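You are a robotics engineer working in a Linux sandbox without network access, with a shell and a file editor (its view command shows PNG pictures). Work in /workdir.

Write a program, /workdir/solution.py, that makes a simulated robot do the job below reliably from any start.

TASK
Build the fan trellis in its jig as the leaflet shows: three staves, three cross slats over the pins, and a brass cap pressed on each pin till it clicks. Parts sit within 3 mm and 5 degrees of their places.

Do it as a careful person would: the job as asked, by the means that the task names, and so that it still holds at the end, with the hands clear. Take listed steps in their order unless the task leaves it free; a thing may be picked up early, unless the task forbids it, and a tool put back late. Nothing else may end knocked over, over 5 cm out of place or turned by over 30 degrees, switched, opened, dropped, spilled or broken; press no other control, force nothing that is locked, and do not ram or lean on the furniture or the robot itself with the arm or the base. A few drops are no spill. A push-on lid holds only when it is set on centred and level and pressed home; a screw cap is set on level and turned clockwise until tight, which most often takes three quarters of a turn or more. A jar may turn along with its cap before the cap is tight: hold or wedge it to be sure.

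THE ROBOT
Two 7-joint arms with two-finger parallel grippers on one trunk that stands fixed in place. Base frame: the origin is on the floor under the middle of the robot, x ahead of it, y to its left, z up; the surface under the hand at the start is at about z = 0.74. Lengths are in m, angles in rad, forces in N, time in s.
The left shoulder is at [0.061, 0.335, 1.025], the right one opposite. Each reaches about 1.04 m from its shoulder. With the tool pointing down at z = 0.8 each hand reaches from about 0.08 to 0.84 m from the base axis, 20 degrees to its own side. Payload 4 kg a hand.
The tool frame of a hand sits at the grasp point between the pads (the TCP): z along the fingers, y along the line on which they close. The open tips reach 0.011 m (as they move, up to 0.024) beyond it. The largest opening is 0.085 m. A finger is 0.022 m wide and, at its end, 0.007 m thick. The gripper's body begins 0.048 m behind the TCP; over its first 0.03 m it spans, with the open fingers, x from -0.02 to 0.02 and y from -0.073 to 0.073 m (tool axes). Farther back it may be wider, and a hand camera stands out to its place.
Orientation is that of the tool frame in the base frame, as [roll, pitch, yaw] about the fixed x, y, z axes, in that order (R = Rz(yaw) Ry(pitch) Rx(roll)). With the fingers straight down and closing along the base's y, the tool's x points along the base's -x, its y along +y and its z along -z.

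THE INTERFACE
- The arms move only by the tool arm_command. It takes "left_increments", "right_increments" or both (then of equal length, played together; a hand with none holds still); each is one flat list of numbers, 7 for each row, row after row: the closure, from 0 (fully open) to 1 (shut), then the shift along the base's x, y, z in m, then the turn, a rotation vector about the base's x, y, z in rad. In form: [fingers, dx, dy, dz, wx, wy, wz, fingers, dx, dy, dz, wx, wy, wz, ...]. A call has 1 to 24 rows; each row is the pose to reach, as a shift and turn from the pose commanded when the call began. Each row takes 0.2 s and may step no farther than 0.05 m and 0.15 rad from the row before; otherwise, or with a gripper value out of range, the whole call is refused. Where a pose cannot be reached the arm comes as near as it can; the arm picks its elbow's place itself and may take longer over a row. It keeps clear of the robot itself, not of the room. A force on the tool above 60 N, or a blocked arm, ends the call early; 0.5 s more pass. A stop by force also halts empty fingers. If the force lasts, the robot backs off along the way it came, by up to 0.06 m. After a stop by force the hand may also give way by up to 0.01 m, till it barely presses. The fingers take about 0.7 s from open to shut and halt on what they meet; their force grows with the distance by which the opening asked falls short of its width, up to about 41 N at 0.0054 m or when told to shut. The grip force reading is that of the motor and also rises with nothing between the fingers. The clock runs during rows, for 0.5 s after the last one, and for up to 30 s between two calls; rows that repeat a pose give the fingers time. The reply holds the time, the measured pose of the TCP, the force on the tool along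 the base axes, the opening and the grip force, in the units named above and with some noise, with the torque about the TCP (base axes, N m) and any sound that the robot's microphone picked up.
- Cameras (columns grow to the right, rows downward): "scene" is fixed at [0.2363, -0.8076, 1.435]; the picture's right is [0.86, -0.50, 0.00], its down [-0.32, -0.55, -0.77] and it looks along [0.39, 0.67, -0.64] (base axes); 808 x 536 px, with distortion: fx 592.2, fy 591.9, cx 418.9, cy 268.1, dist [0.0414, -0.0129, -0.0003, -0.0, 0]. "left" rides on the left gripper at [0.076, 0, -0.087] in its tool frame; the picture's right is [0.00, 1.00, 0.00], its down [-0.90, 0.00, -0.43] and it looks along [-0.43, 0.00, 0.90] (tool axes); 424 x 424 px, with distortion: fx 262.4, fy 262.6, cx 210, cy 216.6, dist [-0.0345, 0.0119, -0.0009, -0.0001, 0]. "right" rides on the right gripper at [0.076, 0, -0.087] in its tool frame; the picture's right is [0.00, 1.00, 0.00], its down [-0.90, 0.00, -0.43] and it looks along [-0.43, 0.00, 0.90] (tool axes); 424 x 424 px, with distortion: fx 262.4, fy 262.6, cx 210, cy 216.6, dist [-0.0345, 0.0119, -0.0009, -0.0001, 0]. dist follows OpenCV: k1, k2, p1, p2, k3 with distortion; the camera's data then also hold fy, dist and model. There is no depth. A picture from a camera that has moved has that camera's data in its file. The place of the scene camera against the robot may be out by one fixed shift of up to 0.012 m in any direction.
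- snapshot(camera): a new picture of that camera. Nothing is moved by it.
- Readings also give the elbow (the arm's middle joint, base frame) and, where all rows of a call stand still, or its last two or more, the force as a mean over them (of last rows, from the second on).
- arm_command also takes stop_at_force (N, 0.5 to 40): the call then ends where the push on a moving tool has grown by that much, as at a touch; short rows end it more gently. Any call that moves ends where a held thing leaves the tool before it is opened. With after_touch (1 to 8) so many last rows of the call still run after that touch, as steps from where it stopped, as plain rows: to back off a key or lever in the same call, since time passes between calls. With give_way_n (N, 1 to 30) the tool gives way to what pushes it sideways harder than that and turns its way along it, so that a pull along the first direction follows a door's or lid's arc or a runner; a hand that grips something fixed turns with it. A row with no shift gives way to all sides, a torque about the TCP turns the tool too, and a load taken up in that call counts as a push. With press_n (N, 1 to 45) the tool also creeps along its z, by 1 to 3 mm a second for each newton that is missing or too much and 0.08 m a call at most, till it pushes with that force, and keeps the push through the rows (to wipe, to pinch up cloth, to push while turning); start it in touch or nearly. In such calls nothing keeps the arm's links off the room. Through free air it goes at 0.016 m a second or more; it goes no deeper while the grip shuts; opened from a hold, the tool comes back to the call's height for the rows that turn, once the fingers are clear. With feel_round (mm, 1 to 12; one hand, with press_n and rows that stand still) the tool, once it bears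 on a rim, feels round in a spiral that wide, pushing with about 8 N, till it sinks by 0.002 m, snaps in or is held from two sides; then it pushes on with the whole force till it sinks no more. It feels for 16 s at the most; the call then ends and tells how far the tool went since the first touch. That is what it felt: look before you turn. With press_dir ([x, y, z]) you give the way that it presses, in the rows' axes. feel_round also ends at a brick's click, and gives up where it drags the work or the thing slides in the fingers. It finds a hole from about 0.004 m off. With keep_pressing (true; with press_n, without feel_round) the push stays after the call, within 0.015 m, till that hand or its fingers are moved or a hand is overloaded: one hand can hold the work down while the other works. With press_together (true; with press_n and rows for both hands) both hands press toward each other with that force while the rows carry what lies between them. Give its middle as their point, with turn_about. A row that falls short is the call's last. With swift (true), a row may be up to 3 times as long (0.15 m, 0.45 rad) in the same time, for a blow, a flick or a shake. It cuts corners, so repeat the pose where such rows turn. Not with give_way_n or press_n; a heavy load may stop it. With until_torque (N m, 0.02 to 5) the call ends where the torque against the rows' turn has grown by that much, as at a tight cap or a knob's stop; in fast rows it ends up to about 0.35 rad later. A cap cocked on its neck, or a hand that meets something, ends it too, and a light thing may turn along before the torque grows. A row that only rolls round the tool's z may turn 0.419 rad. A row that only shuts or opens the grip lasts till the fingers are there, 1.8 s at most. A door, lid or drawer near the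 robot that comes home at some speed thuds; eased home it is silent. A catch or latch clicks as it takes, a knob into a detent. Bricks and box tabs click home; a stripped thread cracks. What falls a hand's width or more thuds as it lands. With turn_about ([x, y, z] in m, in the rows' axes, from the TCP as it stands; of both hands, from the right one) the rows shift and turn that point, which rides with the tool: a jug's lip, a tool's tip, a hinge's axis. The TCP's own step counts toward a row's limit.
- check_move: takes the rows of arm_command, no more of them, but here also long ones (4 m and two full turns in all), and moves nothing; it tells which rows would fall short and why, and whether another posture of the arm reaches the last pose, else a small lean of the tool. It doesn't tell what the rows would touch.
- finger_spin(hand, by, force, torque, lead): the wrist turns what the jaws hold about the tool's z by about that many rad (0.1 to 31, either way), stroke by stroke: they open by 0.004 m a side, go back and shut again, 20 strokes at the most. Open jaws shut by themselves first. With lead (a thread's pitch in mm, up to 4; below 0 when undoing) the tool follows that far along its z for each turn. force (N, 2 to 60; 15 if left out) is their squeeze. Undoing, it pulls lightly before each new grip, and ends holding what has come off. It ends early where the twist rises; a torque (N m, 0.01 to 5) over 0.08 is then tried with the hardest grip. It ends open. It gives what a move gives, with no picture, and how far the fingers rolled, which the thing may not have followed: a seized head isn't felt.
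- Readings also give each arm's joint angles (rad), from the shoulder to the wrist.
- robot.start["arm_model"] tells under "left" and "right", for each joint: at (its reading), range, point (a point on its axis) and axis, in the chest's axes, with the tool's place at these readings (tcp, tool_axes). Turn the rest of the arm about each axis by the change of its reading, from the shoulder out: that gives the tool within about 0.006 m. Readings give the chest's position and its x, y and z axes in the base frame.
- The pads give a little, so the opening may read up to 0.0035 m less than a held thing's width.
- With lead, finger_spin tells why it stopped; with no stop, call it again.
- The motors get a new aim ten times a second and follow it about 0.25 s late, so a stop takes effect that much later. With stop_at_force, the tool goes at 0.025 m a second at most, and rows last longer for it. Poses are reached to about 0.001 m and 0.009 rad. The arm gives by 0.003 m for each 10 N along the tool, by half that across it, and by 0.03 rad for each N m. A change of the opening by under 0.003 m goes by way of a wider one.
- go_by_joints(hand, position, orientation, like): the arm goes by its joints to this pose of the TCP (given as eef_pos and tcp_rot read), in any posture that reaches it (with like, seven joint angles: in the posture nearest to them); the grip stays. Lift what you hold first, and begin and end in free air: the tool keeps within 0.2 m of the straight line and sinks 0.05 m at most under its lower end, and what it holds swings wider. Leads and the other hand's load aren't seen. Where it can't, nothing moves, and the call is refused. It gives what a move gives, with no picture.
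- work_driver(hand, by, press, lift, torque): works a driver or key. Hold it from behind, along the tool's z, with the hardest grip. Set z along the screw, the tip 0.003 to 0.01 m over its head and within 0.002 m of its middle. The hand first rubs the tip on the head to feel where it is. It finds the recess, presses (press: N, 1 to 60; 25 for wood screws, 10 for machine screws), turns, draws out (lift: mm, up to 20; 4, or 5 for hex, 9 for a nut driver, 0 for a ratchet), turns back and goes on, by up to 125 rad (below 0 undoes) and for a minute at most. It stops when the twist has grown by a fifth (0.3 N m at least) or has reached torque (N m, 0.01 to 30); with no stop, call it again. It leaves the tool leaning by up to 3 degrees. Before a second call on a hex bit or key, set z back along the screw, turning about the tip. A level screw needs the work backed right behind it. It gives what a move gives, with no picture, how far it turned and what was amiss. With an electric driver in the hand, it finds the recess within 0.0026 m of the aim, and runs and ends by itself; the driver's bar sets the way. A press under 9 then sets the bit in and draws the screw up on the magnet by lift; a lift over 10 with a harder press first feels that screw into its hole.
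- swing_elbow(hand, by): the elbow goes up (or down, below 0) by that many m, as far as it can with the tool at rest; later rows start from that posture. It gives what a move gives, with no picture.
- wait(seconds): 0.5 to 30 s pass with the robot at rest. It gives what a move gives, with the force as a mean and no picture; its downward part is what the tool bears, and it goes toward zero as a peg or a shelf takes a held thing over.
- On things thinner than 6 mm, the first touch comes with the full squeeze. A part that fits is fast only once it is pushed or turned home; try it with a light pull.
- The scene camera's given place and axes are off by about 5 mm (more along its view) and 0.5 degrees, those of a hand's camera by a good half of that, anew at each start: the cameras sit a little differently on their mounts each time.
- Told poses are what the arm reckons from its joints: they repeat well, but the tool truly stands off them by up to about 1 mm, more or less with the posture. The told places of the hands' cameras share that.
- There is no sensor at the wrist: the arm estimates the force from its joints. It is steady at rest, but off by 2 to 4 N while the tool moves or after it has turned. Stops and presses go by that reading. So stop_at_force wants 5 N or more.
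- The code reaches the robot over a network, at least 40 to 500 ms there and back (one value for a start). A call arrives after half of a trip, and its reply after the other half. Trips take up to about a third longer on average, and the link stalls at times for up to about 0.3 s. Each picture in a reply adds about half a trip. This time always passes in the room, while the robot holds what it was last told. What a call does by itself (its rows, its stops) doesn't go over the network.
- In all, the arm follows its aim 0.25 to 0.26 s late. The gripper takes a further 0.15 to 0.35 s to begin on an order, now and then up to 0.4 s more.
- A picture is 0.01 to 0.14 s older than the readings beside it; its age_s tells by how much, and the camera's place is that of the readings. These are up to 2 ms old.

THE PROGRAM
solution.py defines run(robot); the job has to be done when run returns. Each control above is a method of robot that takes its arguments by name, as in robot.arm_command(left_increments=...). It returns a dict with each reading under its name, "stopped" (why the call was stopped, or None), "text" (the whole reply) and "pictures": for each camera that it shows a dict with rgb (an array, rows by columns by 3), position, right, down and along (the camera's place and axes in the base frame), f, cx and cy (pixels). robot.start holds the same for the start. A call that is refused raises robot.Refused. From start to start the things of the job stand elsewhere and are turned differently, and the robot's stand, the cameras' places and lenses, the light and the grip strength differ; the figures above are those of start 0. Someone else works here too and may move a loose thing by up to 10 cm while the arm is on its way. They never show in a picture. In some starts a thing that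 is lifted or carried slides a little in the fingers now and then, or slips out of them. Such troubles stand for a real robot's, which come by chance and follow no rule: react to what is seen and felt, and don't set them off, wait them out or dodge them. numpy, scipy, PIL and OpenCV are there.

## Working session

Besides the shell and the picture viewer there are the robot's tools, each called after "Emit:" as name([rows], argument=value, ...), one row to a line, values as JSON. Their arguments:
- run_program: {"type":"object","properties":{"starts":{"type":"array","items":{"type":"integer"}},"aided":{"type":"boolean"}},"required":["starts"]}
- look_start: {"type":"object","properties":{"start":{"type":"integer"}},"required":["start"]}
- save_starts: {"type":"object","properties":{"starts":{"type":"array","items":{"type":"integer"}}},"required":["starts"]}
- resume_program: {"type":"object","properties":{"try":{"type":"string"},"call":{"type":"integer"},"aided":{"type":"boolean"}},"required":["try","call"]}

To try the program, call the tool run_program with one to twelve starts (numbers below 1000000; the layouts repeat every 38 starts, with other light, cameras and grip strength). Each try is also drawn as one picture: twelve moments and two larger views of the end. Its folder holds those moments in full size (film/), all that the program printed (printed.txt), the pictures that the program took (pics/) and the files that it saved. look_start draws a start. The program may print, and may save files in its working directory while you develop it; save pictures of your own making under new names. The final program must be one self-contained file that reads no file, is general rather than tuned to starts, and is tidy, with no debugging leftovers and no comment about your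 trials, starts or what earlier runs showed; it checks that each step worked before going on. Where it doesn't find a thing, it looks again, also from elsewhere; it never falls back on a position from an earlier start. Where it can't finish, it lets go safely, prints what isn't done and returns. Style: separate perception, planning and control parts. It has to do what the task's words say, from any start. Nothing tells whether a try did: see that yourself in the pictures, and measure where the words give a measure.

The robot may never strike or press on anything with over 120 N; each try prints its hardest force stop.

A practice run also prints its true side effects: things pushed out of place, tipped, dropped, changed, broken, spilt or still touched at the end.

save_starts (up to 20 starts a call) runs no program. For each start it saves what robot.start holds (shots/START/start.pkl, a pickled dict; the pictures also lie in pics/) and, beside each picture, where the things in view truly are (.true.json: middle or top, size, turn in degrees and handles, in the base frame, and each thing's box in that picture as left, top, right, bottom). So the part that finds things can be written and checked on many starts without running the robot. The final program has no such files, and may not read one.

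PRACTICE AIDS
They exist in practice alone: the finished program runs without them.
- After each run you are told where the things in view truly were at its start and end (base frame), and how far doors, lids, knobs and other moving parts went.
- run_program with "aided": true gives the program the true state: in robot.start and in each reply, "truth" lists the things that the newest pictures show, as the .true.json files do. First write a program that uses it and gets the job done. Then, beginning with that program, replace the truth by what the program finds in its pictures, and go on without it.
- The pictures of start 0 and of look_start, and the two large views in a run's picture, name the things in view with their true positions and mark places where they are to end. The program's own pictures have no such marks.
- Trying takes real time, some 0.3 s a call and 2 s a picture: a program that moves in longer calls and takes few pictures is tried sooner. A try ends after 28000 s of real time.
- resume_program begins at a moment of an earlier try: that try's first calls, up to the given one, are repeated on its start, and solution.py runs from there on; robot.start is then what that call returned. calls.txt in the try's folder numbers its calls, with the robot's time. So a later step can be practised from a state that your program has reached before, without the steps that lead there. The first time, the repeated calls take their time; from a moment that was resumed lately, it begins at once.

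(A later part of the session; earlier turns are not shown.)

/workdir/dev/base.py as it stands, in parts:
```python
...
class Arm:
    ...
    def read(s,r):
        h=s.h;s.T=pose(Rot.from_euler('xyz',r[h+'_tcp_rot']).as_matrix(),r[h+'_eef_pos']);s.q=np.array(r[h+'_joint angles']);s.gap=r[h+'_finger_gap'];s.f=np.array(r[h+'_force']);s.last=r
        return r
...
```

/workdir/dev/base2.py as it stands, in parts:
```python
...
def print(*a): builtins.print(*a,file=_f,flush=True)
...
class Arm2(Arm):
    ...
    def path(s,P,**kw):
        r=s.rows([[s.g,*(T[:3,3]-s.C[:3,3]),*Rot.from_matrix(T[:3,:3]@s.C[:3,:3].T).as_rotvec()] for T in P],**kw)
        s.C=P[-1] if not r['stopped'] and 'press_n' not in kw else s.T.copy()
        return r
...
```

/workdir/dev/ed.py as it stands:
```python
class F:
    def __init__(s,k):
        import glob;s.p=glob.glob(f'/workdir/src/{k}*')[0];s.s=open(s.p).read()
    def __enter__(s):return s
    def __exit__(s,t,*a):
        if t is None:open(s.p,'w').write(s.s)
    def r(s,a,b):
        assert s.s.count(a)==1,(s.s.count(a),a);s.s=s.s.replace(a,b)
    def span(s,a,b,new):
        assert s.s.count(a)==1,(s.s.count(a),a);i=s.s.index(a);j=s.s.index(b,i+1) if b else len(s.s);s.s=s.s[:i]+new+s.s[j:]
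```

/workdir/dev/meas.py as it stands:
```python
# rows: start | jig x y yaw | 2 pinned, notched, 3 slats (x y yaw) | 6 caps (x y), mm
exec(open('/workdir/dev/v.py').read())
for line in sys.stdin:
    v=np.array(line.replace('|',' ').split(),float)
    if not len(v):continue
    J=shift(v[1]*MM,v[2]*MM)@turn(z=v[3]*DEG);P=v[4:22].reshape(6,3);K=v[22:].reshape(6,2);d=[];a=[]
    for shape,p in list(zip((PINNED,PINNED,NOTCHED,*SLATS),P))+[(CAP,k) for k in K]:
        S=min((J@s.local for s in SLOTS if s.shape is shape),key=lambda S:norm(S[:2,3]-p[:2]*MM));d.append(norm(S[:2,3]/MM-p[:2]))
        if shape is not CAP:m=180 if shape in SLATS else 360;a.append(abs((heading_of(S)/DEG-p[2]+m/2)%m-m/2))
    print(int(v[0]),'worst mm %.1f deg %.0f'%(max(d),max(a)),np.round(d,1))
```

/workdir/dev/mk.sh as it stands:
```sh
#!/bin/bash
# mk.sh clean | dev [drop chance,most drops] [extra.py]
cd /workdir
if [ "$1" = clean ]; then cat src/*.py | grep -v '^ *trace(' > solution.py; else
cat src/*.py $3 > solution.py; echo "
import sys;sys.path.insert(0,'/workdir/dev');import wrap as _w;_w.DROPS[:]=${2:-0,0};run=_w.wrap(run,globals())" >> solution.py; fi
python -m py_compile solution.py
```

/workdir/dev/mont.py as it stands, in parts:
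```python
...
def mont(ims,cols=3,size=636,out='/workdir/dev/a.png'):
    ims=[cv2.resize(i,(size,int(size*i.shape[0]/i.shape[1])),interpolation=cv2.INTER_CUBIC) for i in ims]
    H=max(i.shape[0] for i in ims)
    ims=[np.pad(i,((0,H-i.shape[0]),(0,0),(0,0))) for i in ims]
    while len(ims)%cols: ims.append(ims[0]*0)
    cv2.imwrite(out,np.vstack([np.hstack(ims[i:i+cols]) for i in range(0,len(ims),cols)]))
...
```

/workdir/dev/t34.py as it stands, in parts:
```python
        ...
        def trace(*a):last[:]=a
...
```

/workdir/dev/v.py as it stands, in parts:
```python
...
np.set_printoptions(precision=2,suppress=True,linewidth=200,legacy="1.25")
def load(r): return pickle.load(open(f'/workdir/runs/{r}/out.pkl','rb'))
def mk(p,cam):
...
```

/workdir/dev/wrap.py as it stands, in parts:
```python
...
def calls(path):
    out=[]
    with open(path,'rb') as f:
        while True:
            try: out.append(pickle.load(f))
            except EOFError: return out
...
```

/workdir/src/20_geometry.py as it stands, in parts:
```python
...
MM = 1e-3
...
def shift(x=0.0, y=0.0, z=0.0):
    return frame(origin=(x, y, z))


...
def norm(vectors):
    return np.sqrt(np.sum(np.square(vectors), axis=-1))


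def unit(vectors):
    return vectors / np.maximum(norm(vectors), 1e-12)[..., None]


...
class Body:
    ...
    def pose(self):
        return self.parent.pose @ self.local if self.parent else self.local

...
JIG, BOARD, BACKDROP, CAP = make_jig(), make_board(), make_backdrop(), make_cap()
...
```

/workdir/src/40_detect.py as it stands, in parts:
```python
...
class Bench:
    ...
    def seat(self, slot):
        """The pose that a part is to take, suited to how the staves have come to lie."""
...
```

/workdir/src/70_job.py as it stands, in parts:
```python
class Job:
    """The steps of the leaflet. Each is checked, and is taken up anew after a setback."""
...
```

```bash
cd /workdir; sed -i 's|-p\[2\]+m/2|-p[2]+90*(shape in SLATS)+m/2|' dev/meas.py; awk '$1>170 && $1<700 {printf "%s%s ", ($4=="snapshot"?"S":($4=="arm_command"?"":"J")),($4=="snapshot"?$1:".")}' runs/026_start203/calls.txt | sed 's/\. /./g'; echo; ls runs/026_start203/pics | sed -n 95,135p | tr '\n' ' '; cat dev/mont.py; dev/lg 027_start203 190 492 170 | grep -E 'load|pin|entered|plan|SAY|track'
```

```text
S171 .S173 .S175 .S177 ....S182 .S184 .........S194 ..S197 .S199 ..S202 .S204 ....S209 .S211 .........S221 .S223 .S225 .S227 .S229 .J..S233 ....S238 .S240 ................S257 ..S260 ..S263 ..S266 ....S271 .S273 ...............S289 ..S292 ..S295 ..S298 ....S303 .S305 ........................S330 .S332 ..S335 ................S352 .S354 ..S357 ..S360 ....S365 .S367 .S369 .S371 .S373 .S375 .S377 .S379 .S381 .S383 .S385 .S387 .S389 .S391 .S393 .S395 .S397 .S399 ......S406 .S408 .S410 .S412 .S414 .S416 .J..S420 .S422 .S424 .S426 .S428 .S430 .S432 .S434 .J..S438 ....S443 .S445 ......S452 .S454 .S456 ....S461 .S463 .........S473 .S475 .......S483 .S485 .S487 .S489 .S491 ..S494 ....S499 .S501 ......S508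 .S510 .S512 .S514 .S516 .S518 ..S521 .S523 .S525 .S527 .S529 .S531 .S533 .S535 ..S538 .J...............S555 ..S558 ...S562 ..S565 ....S570 .S572 .................J..S592 .S594 ..S597 ..S600 .....S606 .S608 .......S616 .S618 .S620 .S622 .S624 .S626 ..S629 .S631 .S633 .S635 .S637 .S639 .S641 ..S644 ...S648 ..S651 ....S656 .S658 ...................S678 .S680 ..S683 ..S686 ....S691 .S693 ......
172_right.json 172_right.png 177_right.json 177_right.png 179_right.json 179_right.png 187_right.json 187_right.png 189_right.json 189_right.png 200_right.json 200_right.png 202_right.json 202_right.png 204_right.json 204_right.png 206_right.json 206_right.png 209_right.json 209_right.png 214_right.json 214_right.png 216_right.json 216_right.png 227_right.json 227_right.png 230_right.json 230_right.png 232_right.json 232_right.png 236_right.json 236_right.png 238_right.json 238_right.png 243_right.json 243_right.png 245_right.json 245_right.png 256_right.json 256_right.png 258_right.json import sys,cv2,numpy as np
def mont(ims,cols=3,size=636,out='/workdir/dev/a.png'):
    ims=[cv2.resize(i,(size,int(size*i.shape[0]/i.shape[1])),interpolation=cv2.INTER_CUBIC) for i in ims]
    H=max(i.shape[0] for i in ims)
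    ims=[np.pad(i,((0,H-i.shape[0]),(0,0),(0,0))) for i in ims]
    while len(ims)%cols: ims.append(ims[0]*0)
    cv2.imwrite(out,np.vstack([np.hstack(ims[i:i+cols]) for i in range(0,len(ims),cols)]))
if __name__=='__main__':
    ims=[]
    for f in sys.argv[4:]:
        i=cv2.imread(f);cv2.putText(i,f.split('/')[-1][:-4],(2,12),0,0.4,(255,0,255));ims.append(i)
    mont(ims,int(sys.argv[2]),int(sys.argv[3]),'/workdir/dev/'+sys.argv[1]+'.png')
[191 365s] track 0.79 0.79 0.82 710 <jig e[0.3 -0.3 0.3] t0/0>
[196 376s] plan 5.83 right 5.14 18 0.032 [-29.2 0.0 22.2]
[203 388s] track 0.79 0.79 0.84 730 <jig e[0.2 -0.7 0.3] t0/0>
[205 390s] track 0.78 0.77 0.77 769 <jig e[0.2 -0.7 0.4] t0/0>
[205 390s] load 0.76 792 [0.7 0.1 -1.2 0.0 -0.9 -0.1] <short e[-0.1 -0.7 0.2] t1/0>
[217 409s] track 0.78 0.74 0.67 634 <jig e[0.3 -0.9 0.2] t0/0>
[226 426s] plan 1.58 left 0.81 18 0.028 [-6.4 0.0 19.8]
[235 447s] track 0.76 0.76 0.78 707 <jig e[-0.0 0.3 -0.2] t0/0>
[237 449s] track 0.77 0.80 0.84 555 <jig e[-0.0 0.5 -0.1] t0/0>
[237 449s] load 0.69 134 [-0.2 -0.0 0.1 0.0 -0.0 0.0] <cap e[-0.4 -0.1 0.2] t0/0>
[237 449s] pin 0.61 0.16 [0.6 -0.5 -0.1]
[242 456s] entered [-0.0 -0.1 -0.3]
[262 491s] plan 1.99 right 0.81 18 0.028 [6.4 -0.0 19.8]
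[270 509s] track 0.78 0.78 0.74 609 <jig e[0.4 -1.1 0.3] t0/0>
[272 511s] track 0.77 0.75 0.69 599 <jig e[0.2 -1.0 0.1] t0/0>
[272 511s] load 0.77 152 [0.5 -0.1 0.3 0.0 -0.1 -0.0] <cap e[-0.2 -0.8 0.2] t0/0>
[272 511s] pin 0.52 0.10 [0.5 -0.3 0.0]
[275 515s] entered [0.3 0.4 0.4]
[292 541s] plan 1.61 right 0.81 18 0.028 [-6.4 0.0 19.8]
[300 557s] track 0.84 0.84 0.89 449 <jig e[-0.0 -0.6 0.4] t0/0>
[302 560s] track 0.81 0.78 0.81 212 <jig e[0.1 -0.4 0.0] t0/0>
[302 560s] load 0.70 152 [-0.8 0.0 0.1 -0.0 -0.0 -0.0] <cap e[-0.7 -1.4 0.1] t0/1>
[302 560s] pin 0.53 0.0787 [-0.1 -0.7 -0.1]
[308 566s] entered [-0.2 0.3 0.2]
[326 595s] plan 0.67 left 0.20 9.00 0.028 [-3.1 0.0 19.6]
[330 608s] SAY right cap of the short slat: the cap has been moved
[357 646s] survey <board [710.1 39.6 748.9] t0> <jig e[0.4 -0.3 -0.7] t0/0> <notched e[0.3 -2.0 0.3] t0/0> <pinned e[0.8 -1.8 -0.2] t0/0> <pinned e[0.2 -1.4 -0.1] t0/0> <
[364 666s] plan 1.36 right 0.81 18 0.028 [6.4 -0.0 19.8]
[372 684s] track 0.82 0.82 0.80 567 <jig e[0.4 -0.9 0.2] t0/0>
[374 686s] track 0.82 0.83 0.84 731 <jig e[0.5 -1.1 0.4] t0/0>
[374 686s] load 0.71 152 [-0.6 -0.0 0.2 -0.0 -0.0 -0.0] <cap e[-0.2 -1.1 -0.2] t0/1>
[374 686s] pin 0.62 0.0913 [-0.5 -0.5 -0.1]
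[380 694s] entered [-0.5 -0.0 -0.0]
[398 722s] plan 0.72 right 0.20 9.00 0.028 [-3.1 0.0 19.6]
[407 740s] track 0.86 0.86 0.91 473 <jig e[0.5 -0.4 0.6] t0/0>
[409 743s] track 0.82 0.79 0.79 422 <jig e[0.4 -0.7 0.1] t0/0>
[409 743s] load 0.85 148 [-1.2 -0.0 0.1 -0.0 -0.0 -0.0] <cap e[-0.5 -0.7 -0.2] t0/0>
[409 743s] pin 0.67 0.11 [-0.6 -0.4 -0.0]
[415 750s] entered [0.0 -0.3 0.2]
[426 764s] SAY right cap of the long slat: no such part is to be seen
[453 802s] survey <board [710.0 39.6 748.9] t0> <jig e[0.8 -0.0 -0.9] t0/0> <notched e[0.5 -0.7 0.1] t0/0> <pinned e[0.9 -1.0 -0.4] t0/0> <pinned e[-0.1 -0.1 -0.4] t0/0> 
[460 818s] plan 0.43 right 0 0 0.028 [-0.0 -0.0 19.1]
[468 833s] track 0.79 0.79 0.83 437 <jig e[0.1 -0.4 0.8] t0/0>
[470 835s] track 0.74 0.72 0.79 337 <jig e[0.2 -0.2 -0.1] t0/0>
[470 835s] load 0.73 142 [-1.2 -0.1 -0.1 0.0 -0.0 0.0] <cap e[-0.7 -1.4 -0.3] t0/1>
[470 835s] pin 0.53 0.0799 [-0.1 -0.4 0.1]
[475 842s] entered [-0.1 0.2 0.6]
[492 865s] track 0.79 0.83 0.91 658 <jig e[0.5 -0.2 -0.4] t0/0>
[492 865s] SAY The trellis is built, and all six caps have clicked home.
```

```bash
cd /workdir; cat > dev/showc.py <<'E'
# showc.py RUN n... : pictures of a clean run by call number
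import sys,glob,cv2
sys.path.insert(0,'/workdir/dev');from mont import mont
d='/workdir/runs/'+sys.argv[1]
S=[int(l.split()[0]) for l in open(d+'/calls.txt') if 'snapshot' in l]
P=sorted([p for p in glob.glob(d+'/pics/*.png') if not p.split('/')[-1].startswith('000')],key=lambda p:int(p.split('/')[-1].split('_')[0]))
print(len(S),len(P))
M=dict(zip(S,P));ims=[]
for n in sys.argv[2:]:
    i=cv2.imread(M[int(n)]);cv2.putText(i,n+' '+M[int(n)].split('/')[-1],(2,14),0,0.5,(255,0,255));ims.append(i)
mont(ims,4,424)
E
python dev/showc.py 026_start203 303 305 330 365 367 379 443 445 461 463 473 475 499 501 606 608
```

```text
212 212
```

View /workdir/dev/a.png

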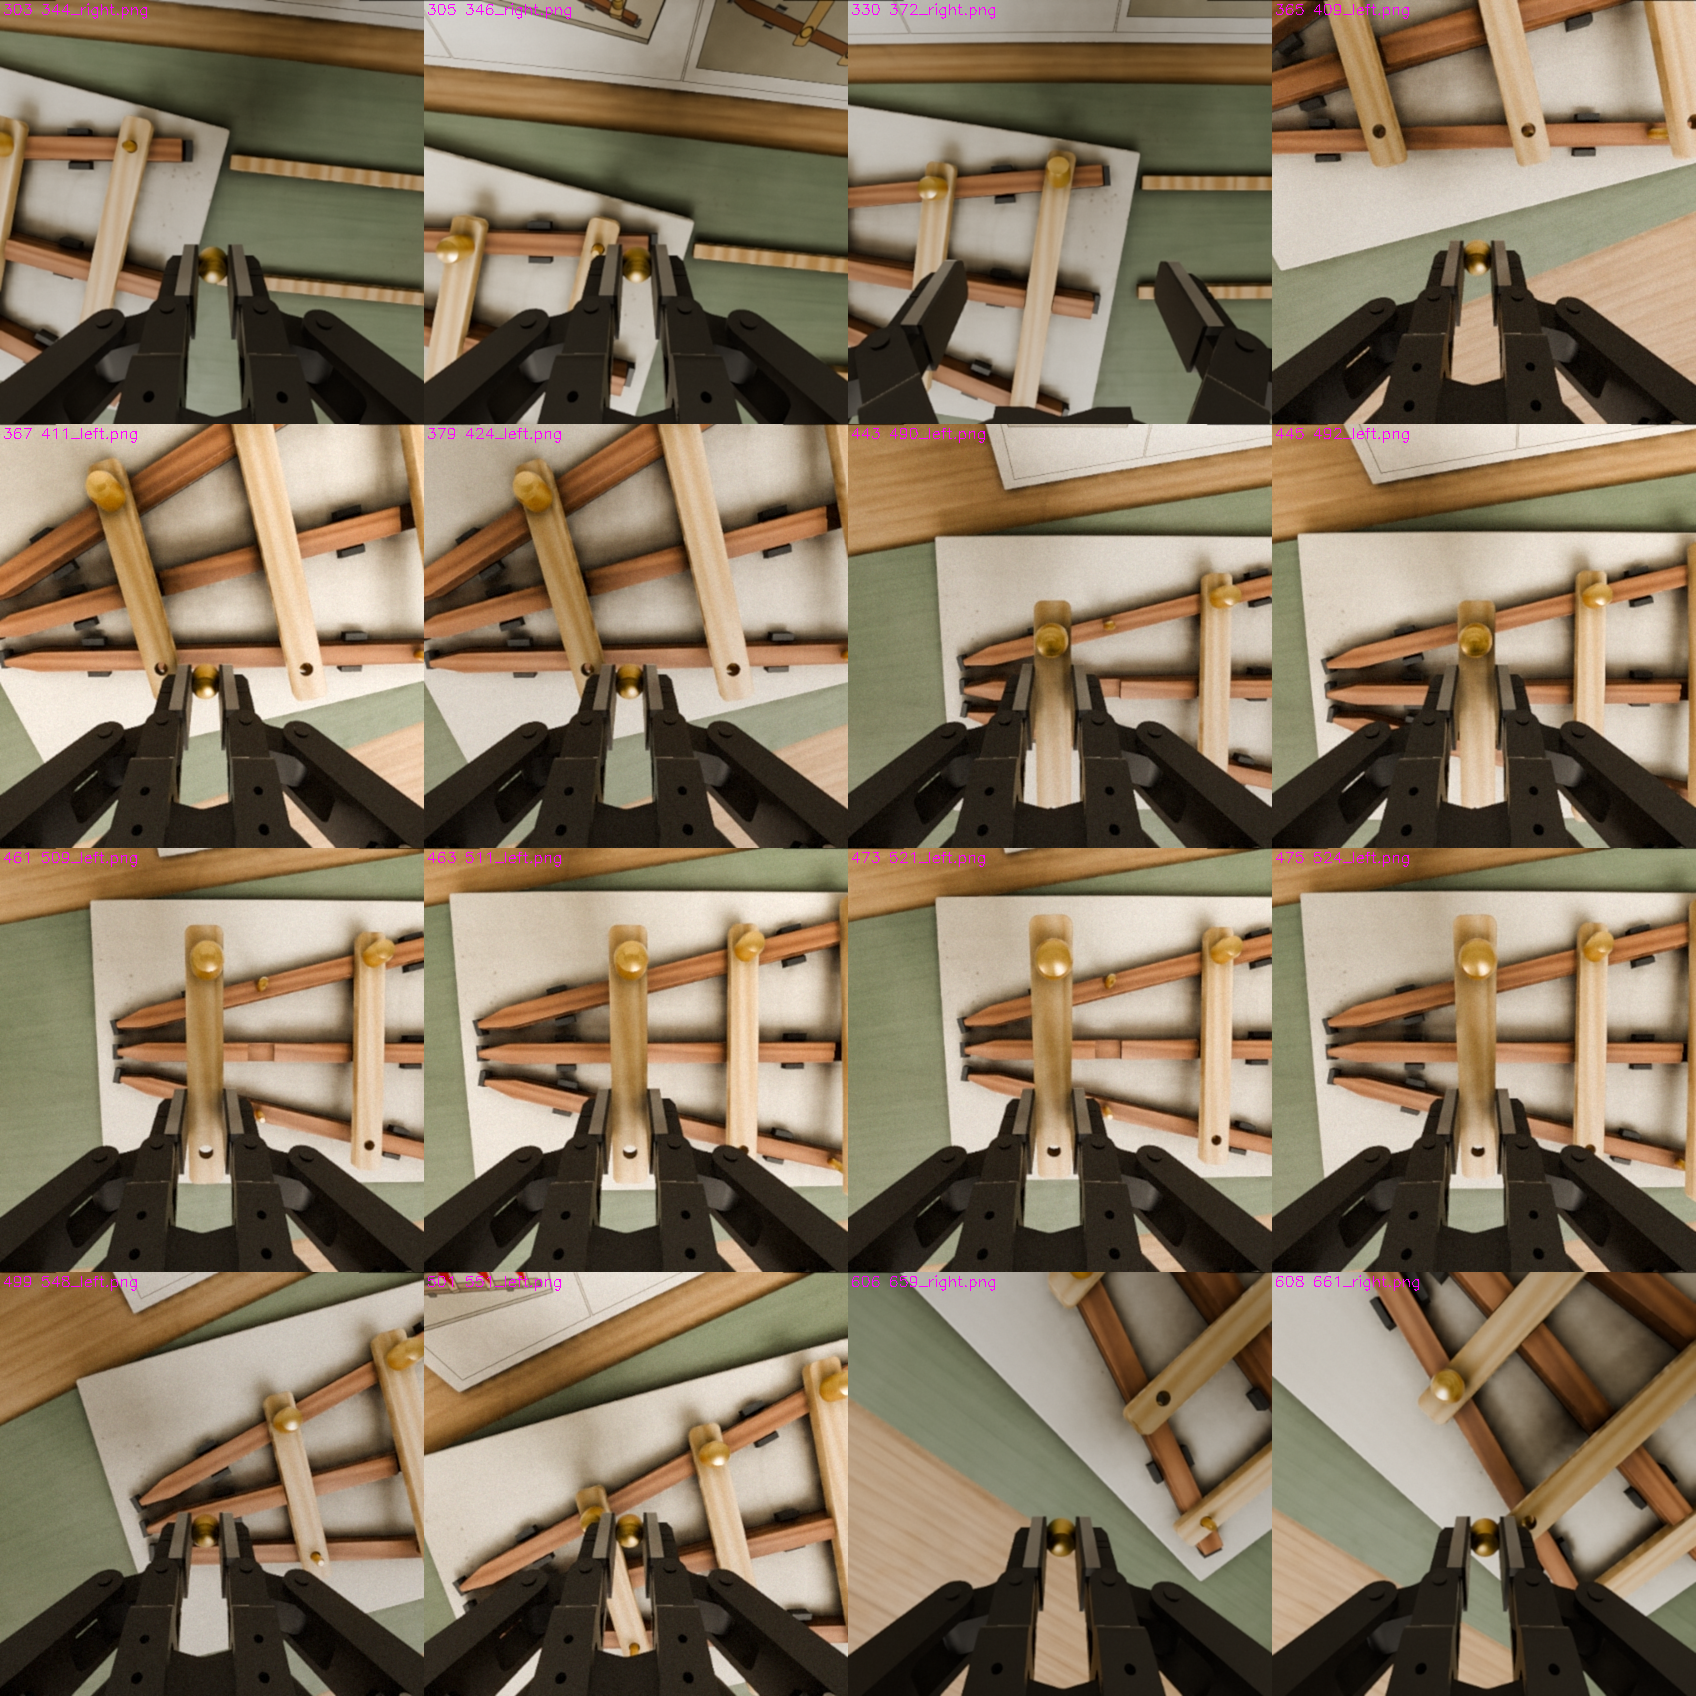

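```bash
cd /workdir; python dev/showc.py 026_start203 271 273 330 332 335 369 371 373 375 412 414 416 432 434 438 452 454 456 483 485
```

```text
212 212
```

View /workdir/dev/a.png

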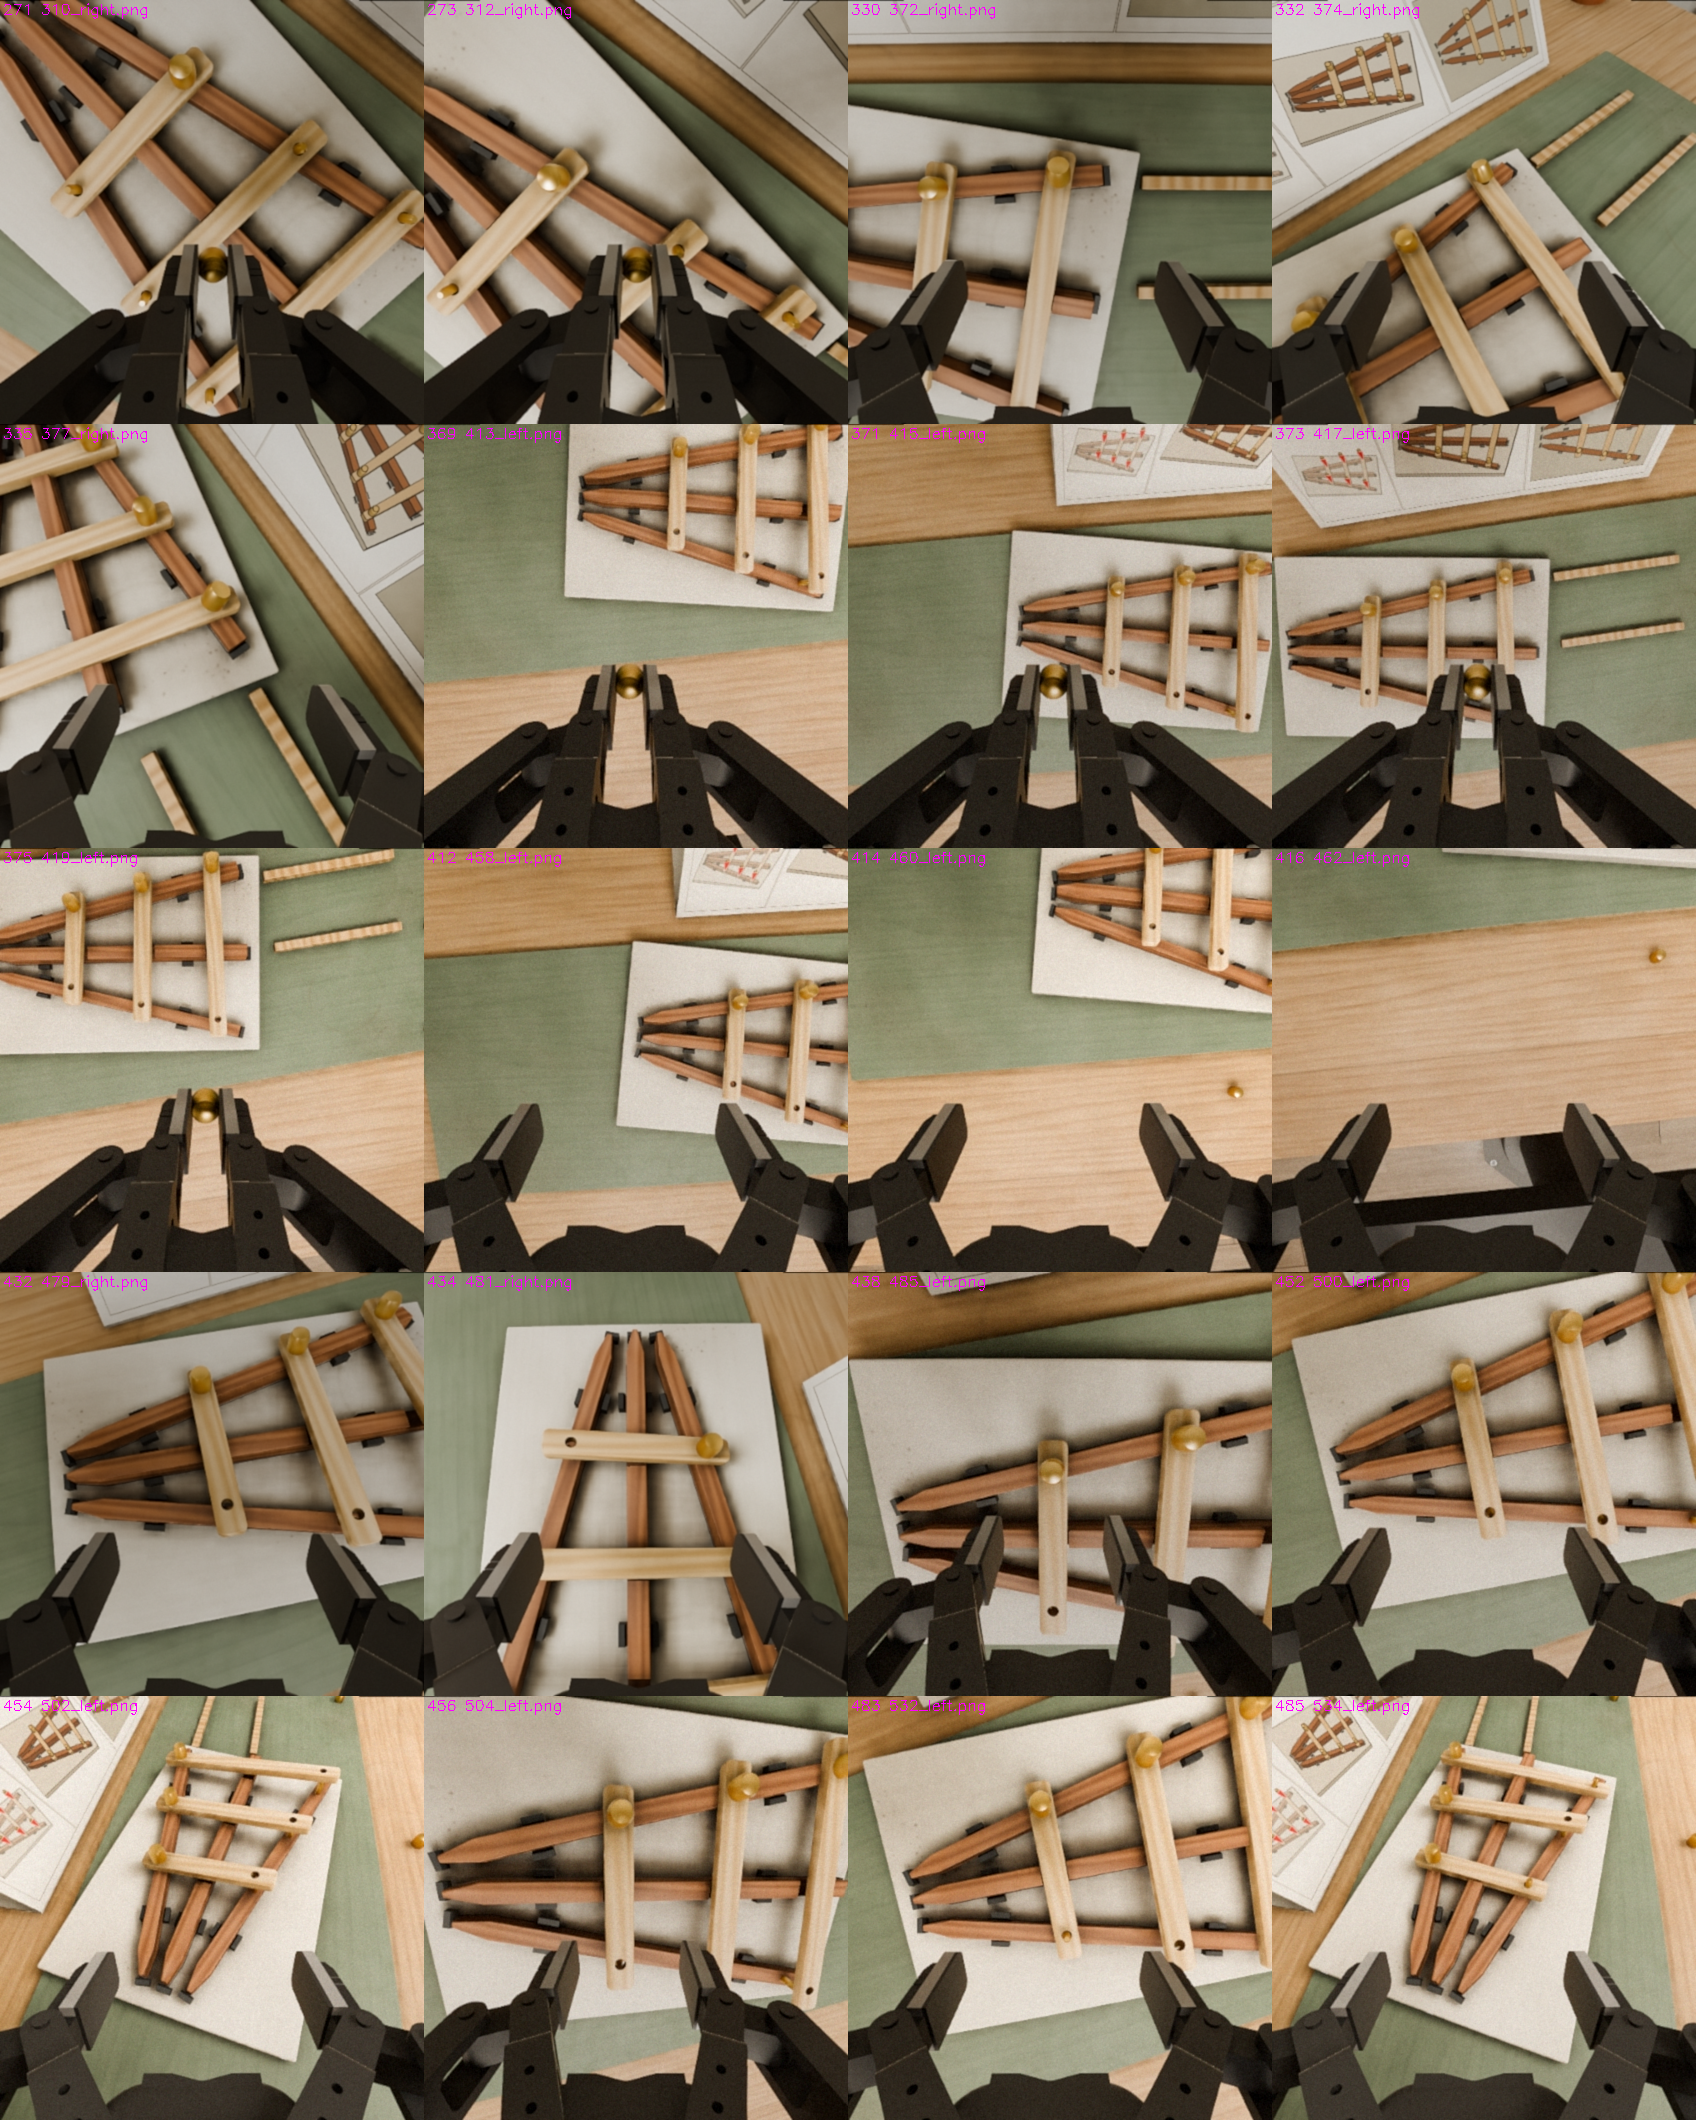

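```bash
cd /workdir; cat > solution.py <<'E'
def run(robot):
    s=robot.start
    print({k:v for k,v in s.items() if k.startswith('right') and 'joint' not in k and 'elbow' not in k or k in('heard','stopped')})
    r=robot.snapshot(camera='scene');robot.snapshot(camera='right')
    import sys;sys.path.insert(0,'/workdir/dev');import wrap
    raise SystemExit
E
```

```text
(no output)
```

Emit:
resume_program(try="026_start203", call=325, aided=true)

```text
start 203: the program ran to its end; ended at 599 s after 2 calls; force stops 0; side effects: tr cap11 is still touched; tr slat2 is still touched; picture: runs/028_start203/film.png
truly, at the start (base frame, m): white trellis jig middle [0.729, 0.024, 0.759], turned -99.0 degrees; pinned stave middle [0.71, 0.265, 0.764], turned 0.0 degrees; pinned stave middle [0.71, 0.385, 0.764], turned 0.0 degrees; notched stave middle [0.71, 0.325, 0.757], turned 0.0 degrees; short cross slat middle [0.753, -0.19, 0.761], turned -90.0 degrees; medium cross slat middle [0.753, -0.245, 0.761], turned -90.0 degrees; long cross slat middle [0.753, -0.3, 0.761], turned -90.0 degrees; brass dome cap middle [0.706, -0.365, 0.756], turned 165.0 degrees; brass dome cap middle [0.489, -0.121, 0.747], turned -57.0 degrees; brass dome cap middle [0.577, -0.352, 0.756], turned 32.0 degrees; brass dome cap middle [0.679, -0.333, 0.756], turned -61.0 degrees; brass dome cap middle [0.522, -0.114, 0.747], turned -85.0 degrees; brass dome cap middle [0.623, -0.248, 0.756], turned 140.0 degrees
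truly, at the end (base frame, m): white trellis jig middle [0.73, 0.024, 0.759], turned -99.0 degrees; pinned stave middle [0.786, 0.017, 0.776], turned -85.0 degrees; pinned stave middle [0.674, 0.035, 0.776], turned -113.0 degrees; notched stave middle [0.73, 0.022, 0.769], turned -99.0 degrees; short cross slat middle [0.736, 0.064, 0.777], turned -99.0 degrees; medium cross slat middle [0.724, -0.012, 0.777], turned -99.0 degrees; long cross slat middle [0.713, -0.089, 0.777], turned -99.0 degrees; brass dome cap middle [0.706, -0.365, 0.756], turned 165.0 degrees; brass dome cap middle [0.489, -0.121, 0.747], turned -57.0 degrees; brass dome cap middle [0.577, -0.352, 0.756], turned 32.0 degrees; brass dome cap middle [0.801, -0.102, 0.791], turned -16.0 degrees; brass dome cap middle [0.783, 0.057, 0.788], turned -93.0 degrees; brass dome cap middle [0.79, -0.023, 0.788], turned 106.0 degrees; trellis kit board middle [0.71, 0.04, 0.748], turned -90.0 degrees; trellis leaflet middle [0.998, -0.092, 0.873], turned -90.0 degrees; silver flecked pothos middle [0.997, -0.484, 0.838], turned 90.0 degrees
{'stopped': None, 'right_eef_pos': [0.79, -0.1044, 0.8066], 'right_tcp_rot': [-3.133, -0.34, 0.103], 'right_force': [-15.8, -2.8, 28.6], 'right_torque': [0.22, -0.6, 0.1], 'right_finger_gap': 0.0144, 'right_finger_force': 22.2}
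```

Emit:
resume_program(try="026_start203", call=346, aided=true)

```text
start 203: the program ran to its end; ended at 633 s after 2 calls; force stops 0; side effects: tr cap11 is still touched; picture: runs/029_start203/film.png
truly, at the start (base frame, m): white trellis jig middle [0.729, 0.024, 0.759], turned -99.0 degrees; pinned stave middle [0.71, 0.265, 0.764], turned 0.0 degrees; pinned stave middle [0.71, 0.385, 0.764], turned 0.0 degrees; notched stave middle [0.71, 0.325, 0.757], turned 0.0 degrees; short cross slat middle [0.753, -0.19, 0.761], turned -90.0 degrees; medium cross slat middle [0.753, -0.245, 0.761], turned -90.0 degrees; long cross slat middle [0.753, -0.3, 0.761], turned -90.0 degrees; brass dome cap middle [0.706, -0.365, 0.756], turned 165.0 degrees; brass dome cap middle [0.489, -0.121, 0.747], turned -57.0 degrees; brass dome cap middle [0.577, -0.352, 0.756], turned 32.0 degrees; brass dome cap middle [0.679, -0.333, 0.756], turned -61.0 degrees; brass dome cap middle [0.522, -0.114, 0.747], turned -85.0 degrees; brass dome cap middle [0.623, -0.248, 0.756], turned 140.0 degrees
truly, at the end (base frame, m): white trellis jig middle [0.73, 0.024, 0.759], turned -99.0 degrees; pinned stave middle [0.787, 0.017, 0.776], turned -85.0 degrees; pinned stave middle [0.675, 0.035, 0.776], turned -113.0 degrees; notched stave middle [0.73, 0.022, 0.769], turned -99.0 degrees; short cross slat middle [0.738, 0.064, 0.781], turned -99.0 degrees; medium cross slat middle [0.725, -0.012, 0.782], turned -99.0 degrees; long cross slat middle [0.714, -0.089, 0.785], turned -99.0 degrees; brass dome cap middle [0.706, -0.365, 0.756], turned 165.0 degrees; brass dome cap middle [0.489, -0.121, 0.747], turned -57.0 degrees; brass dome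 cap middle [0.577, -0.352, 0.756], turned 32.0 degrees; brass dome cap middle [0.802, -0.102, 0.791], turned -17.0 degrees; brass dome cap middle [0.792, -0.022, 0.789], turned 106.0 degrees; trellis kit board middle [0.71, 0.04, 0.748], turned -90.0 degrees; trellis leaflet middle [0.998, -0.092, 0.873], turned -90.0 degrees; silver flecked pothos middle [0.997, -0.484, 0.838], turned 90.0 degrees; rust glazed pot middle [0.995, -0.49, 0.78], turned 90.0 degrees
{'stopped': None, 'right_eef_pos': [0.7915, -0.1056, 0.8205], 'right_tcp_rot': [-3.138, -0.319, 0.257], 'right_force': [-7.3, -2.7, 12.4], 'right_torque': [0.26, -0.63, 0.08], 'right_finger_gap': 0.0, 'right_finger_force': 12.5}
```

Emit:
resume_program(try="026_start203", call=314)

```text
start 203: the program ran to its end; ended at 586 s after 2 calls; force stops 0; side effects: tr cap11 is still touched; picture: runs/030_start203/film.png
truly, at the start (base frame, m): white trellis jig middle [0.729, 0.024, 0.759], turned -99.0 degrees; pinned stave middle [0.71, 0.265, 0.764], turned 0.0 degrees; pinned stave middle [0.71, 0.385, 0.764], turned 0.0 degrees; notched stave middle [0.71, 0.325, 0.757], turned 0.0 degrees; short cross slat middle [0.753, -0.19, 0.761], turned -90.0 degrees; medium cross slat middle [0.753, -0.245, 0.761], turned -90.0 degrees; long cross slat middle [0.753, -0.3, 0.761], turned -90.0 degrees; brass dome cap middle [0.706, -0.365, 0.756], turned 165.0 degrees; brass dome cap middle [0.489, -0.121, 0.747], turned -57.0 degrees; brass dome cap middle [0.577, -0.352, 0.756], turned 32.0 degrees; brass dome cap middle [0.679, -0.333, 0.756], turned -61.0 degrees; brass dome cap middle [0.522, -0.114, 0.747], turned -85.0 degrees; brass dome cap middle [0.623, -0.248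, 0.756], turned 140.0 degrees
truly, at the end (base frame, m): white trellis jig middle [0.729, 0.024, 0.759], turned -99.0 degrees; pinned stave middle [0.785, 0.017, 0.776], turned -85.0 degrees; pinned stave middle [0.674, 0.035, 0.776], turned -113.0 degrees; notched stave middle [0.729, 0.022, 0.769], turned -99.0 degrees; short cross slat middle [0.736, 0.064, 0.777], turned -99.0 degrees; medium cross slat middle [0.723, -0.011, 0.777], turned -99.0 degrees; long cross slat middle [0.711, -0.089, 0.777], turned -99.0 degrees; brass dome cap middle [0.706, -0.365, 0.756], turned 165.0 degrees; brass dome cap middle [0.489, -0.121, 0.747], turned -57.0 degrees; brass dome cap middle [0.577, -0.352, 0.756], turned 32.0 degrees; brass dome cap middle [0.8, -0.103, 0.794], turned -17.0 degrees; brass dome cap middle [0.782, 0.057, 0.789], turned -93.0 degrees; brass dome cap middle [0.789, -0.023, 0.789], turned 105.0 degrees; trellis kit board middle [0.71, 0.04, 0.748], turned -90.0 degrees; trellis leaflet middle [0.998, -0.092, 0.873], turned -90.0 degrees; silver flecked pothos middle [0.997, -0.484, 0.838], turned 90.0 degrees
{'stopped': None, 'right_eef_pos': [0.7893, -0.1045, 0.8103], 'right_tcp_rot': [3.136, -0.318, 0.106], 'right_force': [-4.0, -0.6, -2.0], 'right_mean force': [-4.05, -1.36, -2.46], 'right_torque': [0.11, -0.83, 0.05], 'right_finger_gap': 0.0144, 'right_finger_force': 21.7}
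```

Emit:
resume_program(try="026_start203", call=318)

```text
start 203: the program ran to its end; ended at 591 s after 2 calls; force stops 0; side effects: tr cap11 is still touched; tr slat2 is still touched; picture: runs/031_start203/film.png
truly, at the start (base frame, m): white trellis jig middle [0.729, 0.024, 0.759], turned -99.0 degrees; pinned stave middle [0.71, 0.265, 0.764], turned 0.0 degrees; pinned stave middle [0.71, 0.385, 0.764], turned 0.0 degrees; notched stave middle [0.71, 0.325, 0.757], turned 0.0 degrees; short cross slat middle [0.753, -0.19, 0.761], turned -90.0 degrees; medium cross slat middle [0.753, -0.245, 0.761], turned -90.0 degrees; long cross slat middle [0.753, -0.3, 0.761], turned -90.0 degrees; brass dome cap middle [0.706, -0.365, 0.756], turned 165.0 degrees; brass dome cap middle [0.489, -0.121, 0.747], turned -57.0 degrees; brass dome cap middle [0.577, -0.352, 0.756], turned 32.0 degrees; brass dome cap middle [0.679, -0.333, 0.756], turned -61.0 degrees; brass dome cap middle [0.522, -0.114, 0.747], turned -85.0 degrees; brass dome cap middle [0.623, -0.248, 0.756], turned 140.0 degrees
truly, at the end (base frame, m): white trellis jig middle [0.729, 0.024, 0.759], turned -99.0 degrees; pinned stave middle [0.786, 0.017, 0.776], turned -85.0 degrees; pinned stave middle [0.674, 0.035, 0.776], turned -113.0 degrees; notched stave middle [0.729, 0.022, 0.769], turned -99.0 degrees; short cross slat middle [0.736, 0.064, 0.777], turned -99.0 degrees; medium cross slat middle [0.724, -0.012, 0.777], turned -99.0 degrees; long cross slat middle [0.712, -0.089, 0.777], turned -99.0 degrees; brass dome cap middle [0.706, -0.365, 0.756], turned 165.0 degrees; brass dome cap middle [0.489, -0.121, 0.747], turned -57.0 degrees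; brass dome cap middle [0.577, -0.352, 0.756], turned 32.0 degrees; brass dome cap middle [0.8, -0.102, 0.792], turned -17.0 degrees; brass dome cap middle [0.79, -0.023, 0.789], turned 105.0 degrees; trellis kit board middle [0.71, 0.04, 0.748], turned -90.0 degrees; trellis leaflet middle [0.998, -0.092, 0.873], turned -90.0 degrees; silver flecked pothos middle [0.997, -0.484, 0.838], turned 90.0 degrees; rust glazed pot middle [0.995, -0.49, 0.78], turned 90.0 degrees
{'stopped': None, 'right_eef_pos': [0.7895, -0.1043, 0.8073], 'right_tcp_rot': [3.141, -0.324, 0.105], 'right_force': [-8.3, 0.4, 7.3], 'right_torque': [0.03, -0.7, 0.03], 'right_finger_gap': 0.0144, 'right_finger_force': 22.2}
```

```bash
cd /workdir; python - <<'E'
import sys,glob,cv2
sys.path.insert(0,'/workdir/dev');from mont import mont
ims=[]
for r in ('030','031','028','029'):
    p=sorted(glob.glob(f'runs/{r}_start203/pics/*right.png'))[-1];i=cv2.imread(p)[170:330,130:290].copy();ims.append(i)
mont(ims,4,420)
E
```

```text
(no output)
```

View /workdir/dev/a.png

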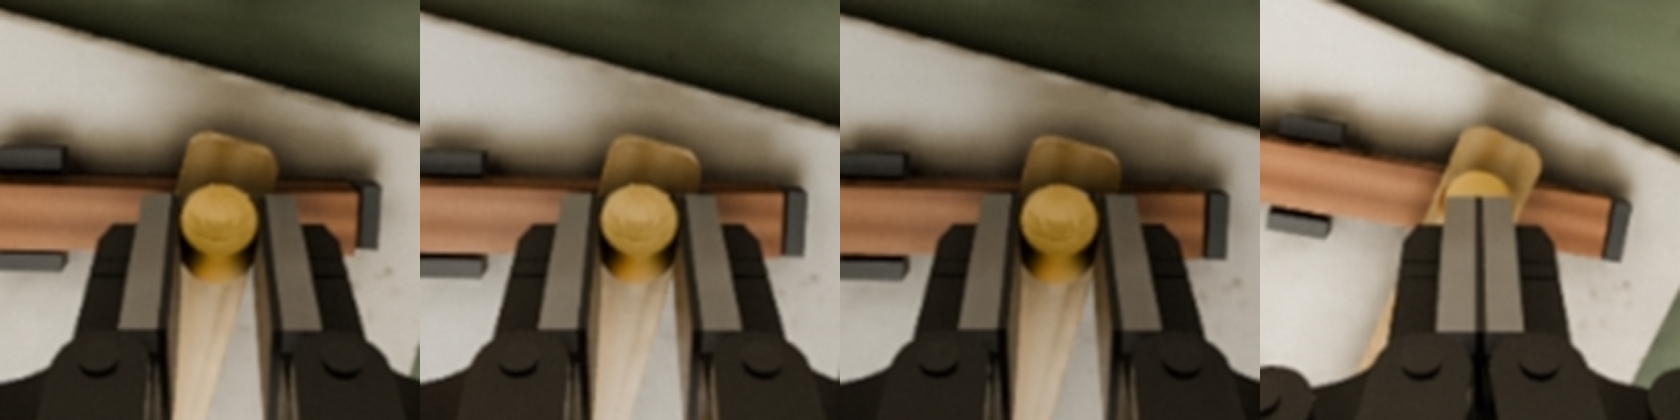

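```bash
cd /workdir; python - <<'E'
exec(open('/workdir/dev/ed.py').read())
with F('70') as f:
    f.r('''        options = []
        for rank, part in enumerate(part for part in self.bench.loose if part.shape in alike):
''','''        options, strictness = [], 0.1
        if CAP in alike:
            # A slat with both its caps keeps the staves from rolling, so caps go in pairs, the nearer one first.
            slots, strictness = sorted(slots, key=lambda slot: (slot.row, norm(self.bench.seat(slot)[:2, 3]))), 0.3
        for rank, part in enumerate(part for part in self.bench.loose if part.shape in alike):
''')
    f.r("doubt + 0.1 * turn_of_slot","doubt + strictness * turn_of_slot")
E
cat > dev/x_tilt.py <<'E'

_set_on_pin, _n = Job.set_on_pin, [0]
def set_on_pin(self, arm, seat):
    _n[0] += 1
    ahead = unit((seat @ arm.grasp.tool)[:3, 0] * (1, 1, 0))
    e = (2.4, 2.0, -2.4, 2.6, -2.0, 2.3)[_n[0] % 6] * MM if _n[0] <= 7 else 0
    arm.load.local = shift(*-e * (ahead @ arm.pose[:3, :3])) @ arm.load.local
    trace("MISAIM", e / MM)
    return _set_on_pin(self, arm, seat)
Job.set_on_pin = set_on_pin
E
dev/mk.sh dev 0,0 dev/x_tilt.py
```

```text
(no output)
```

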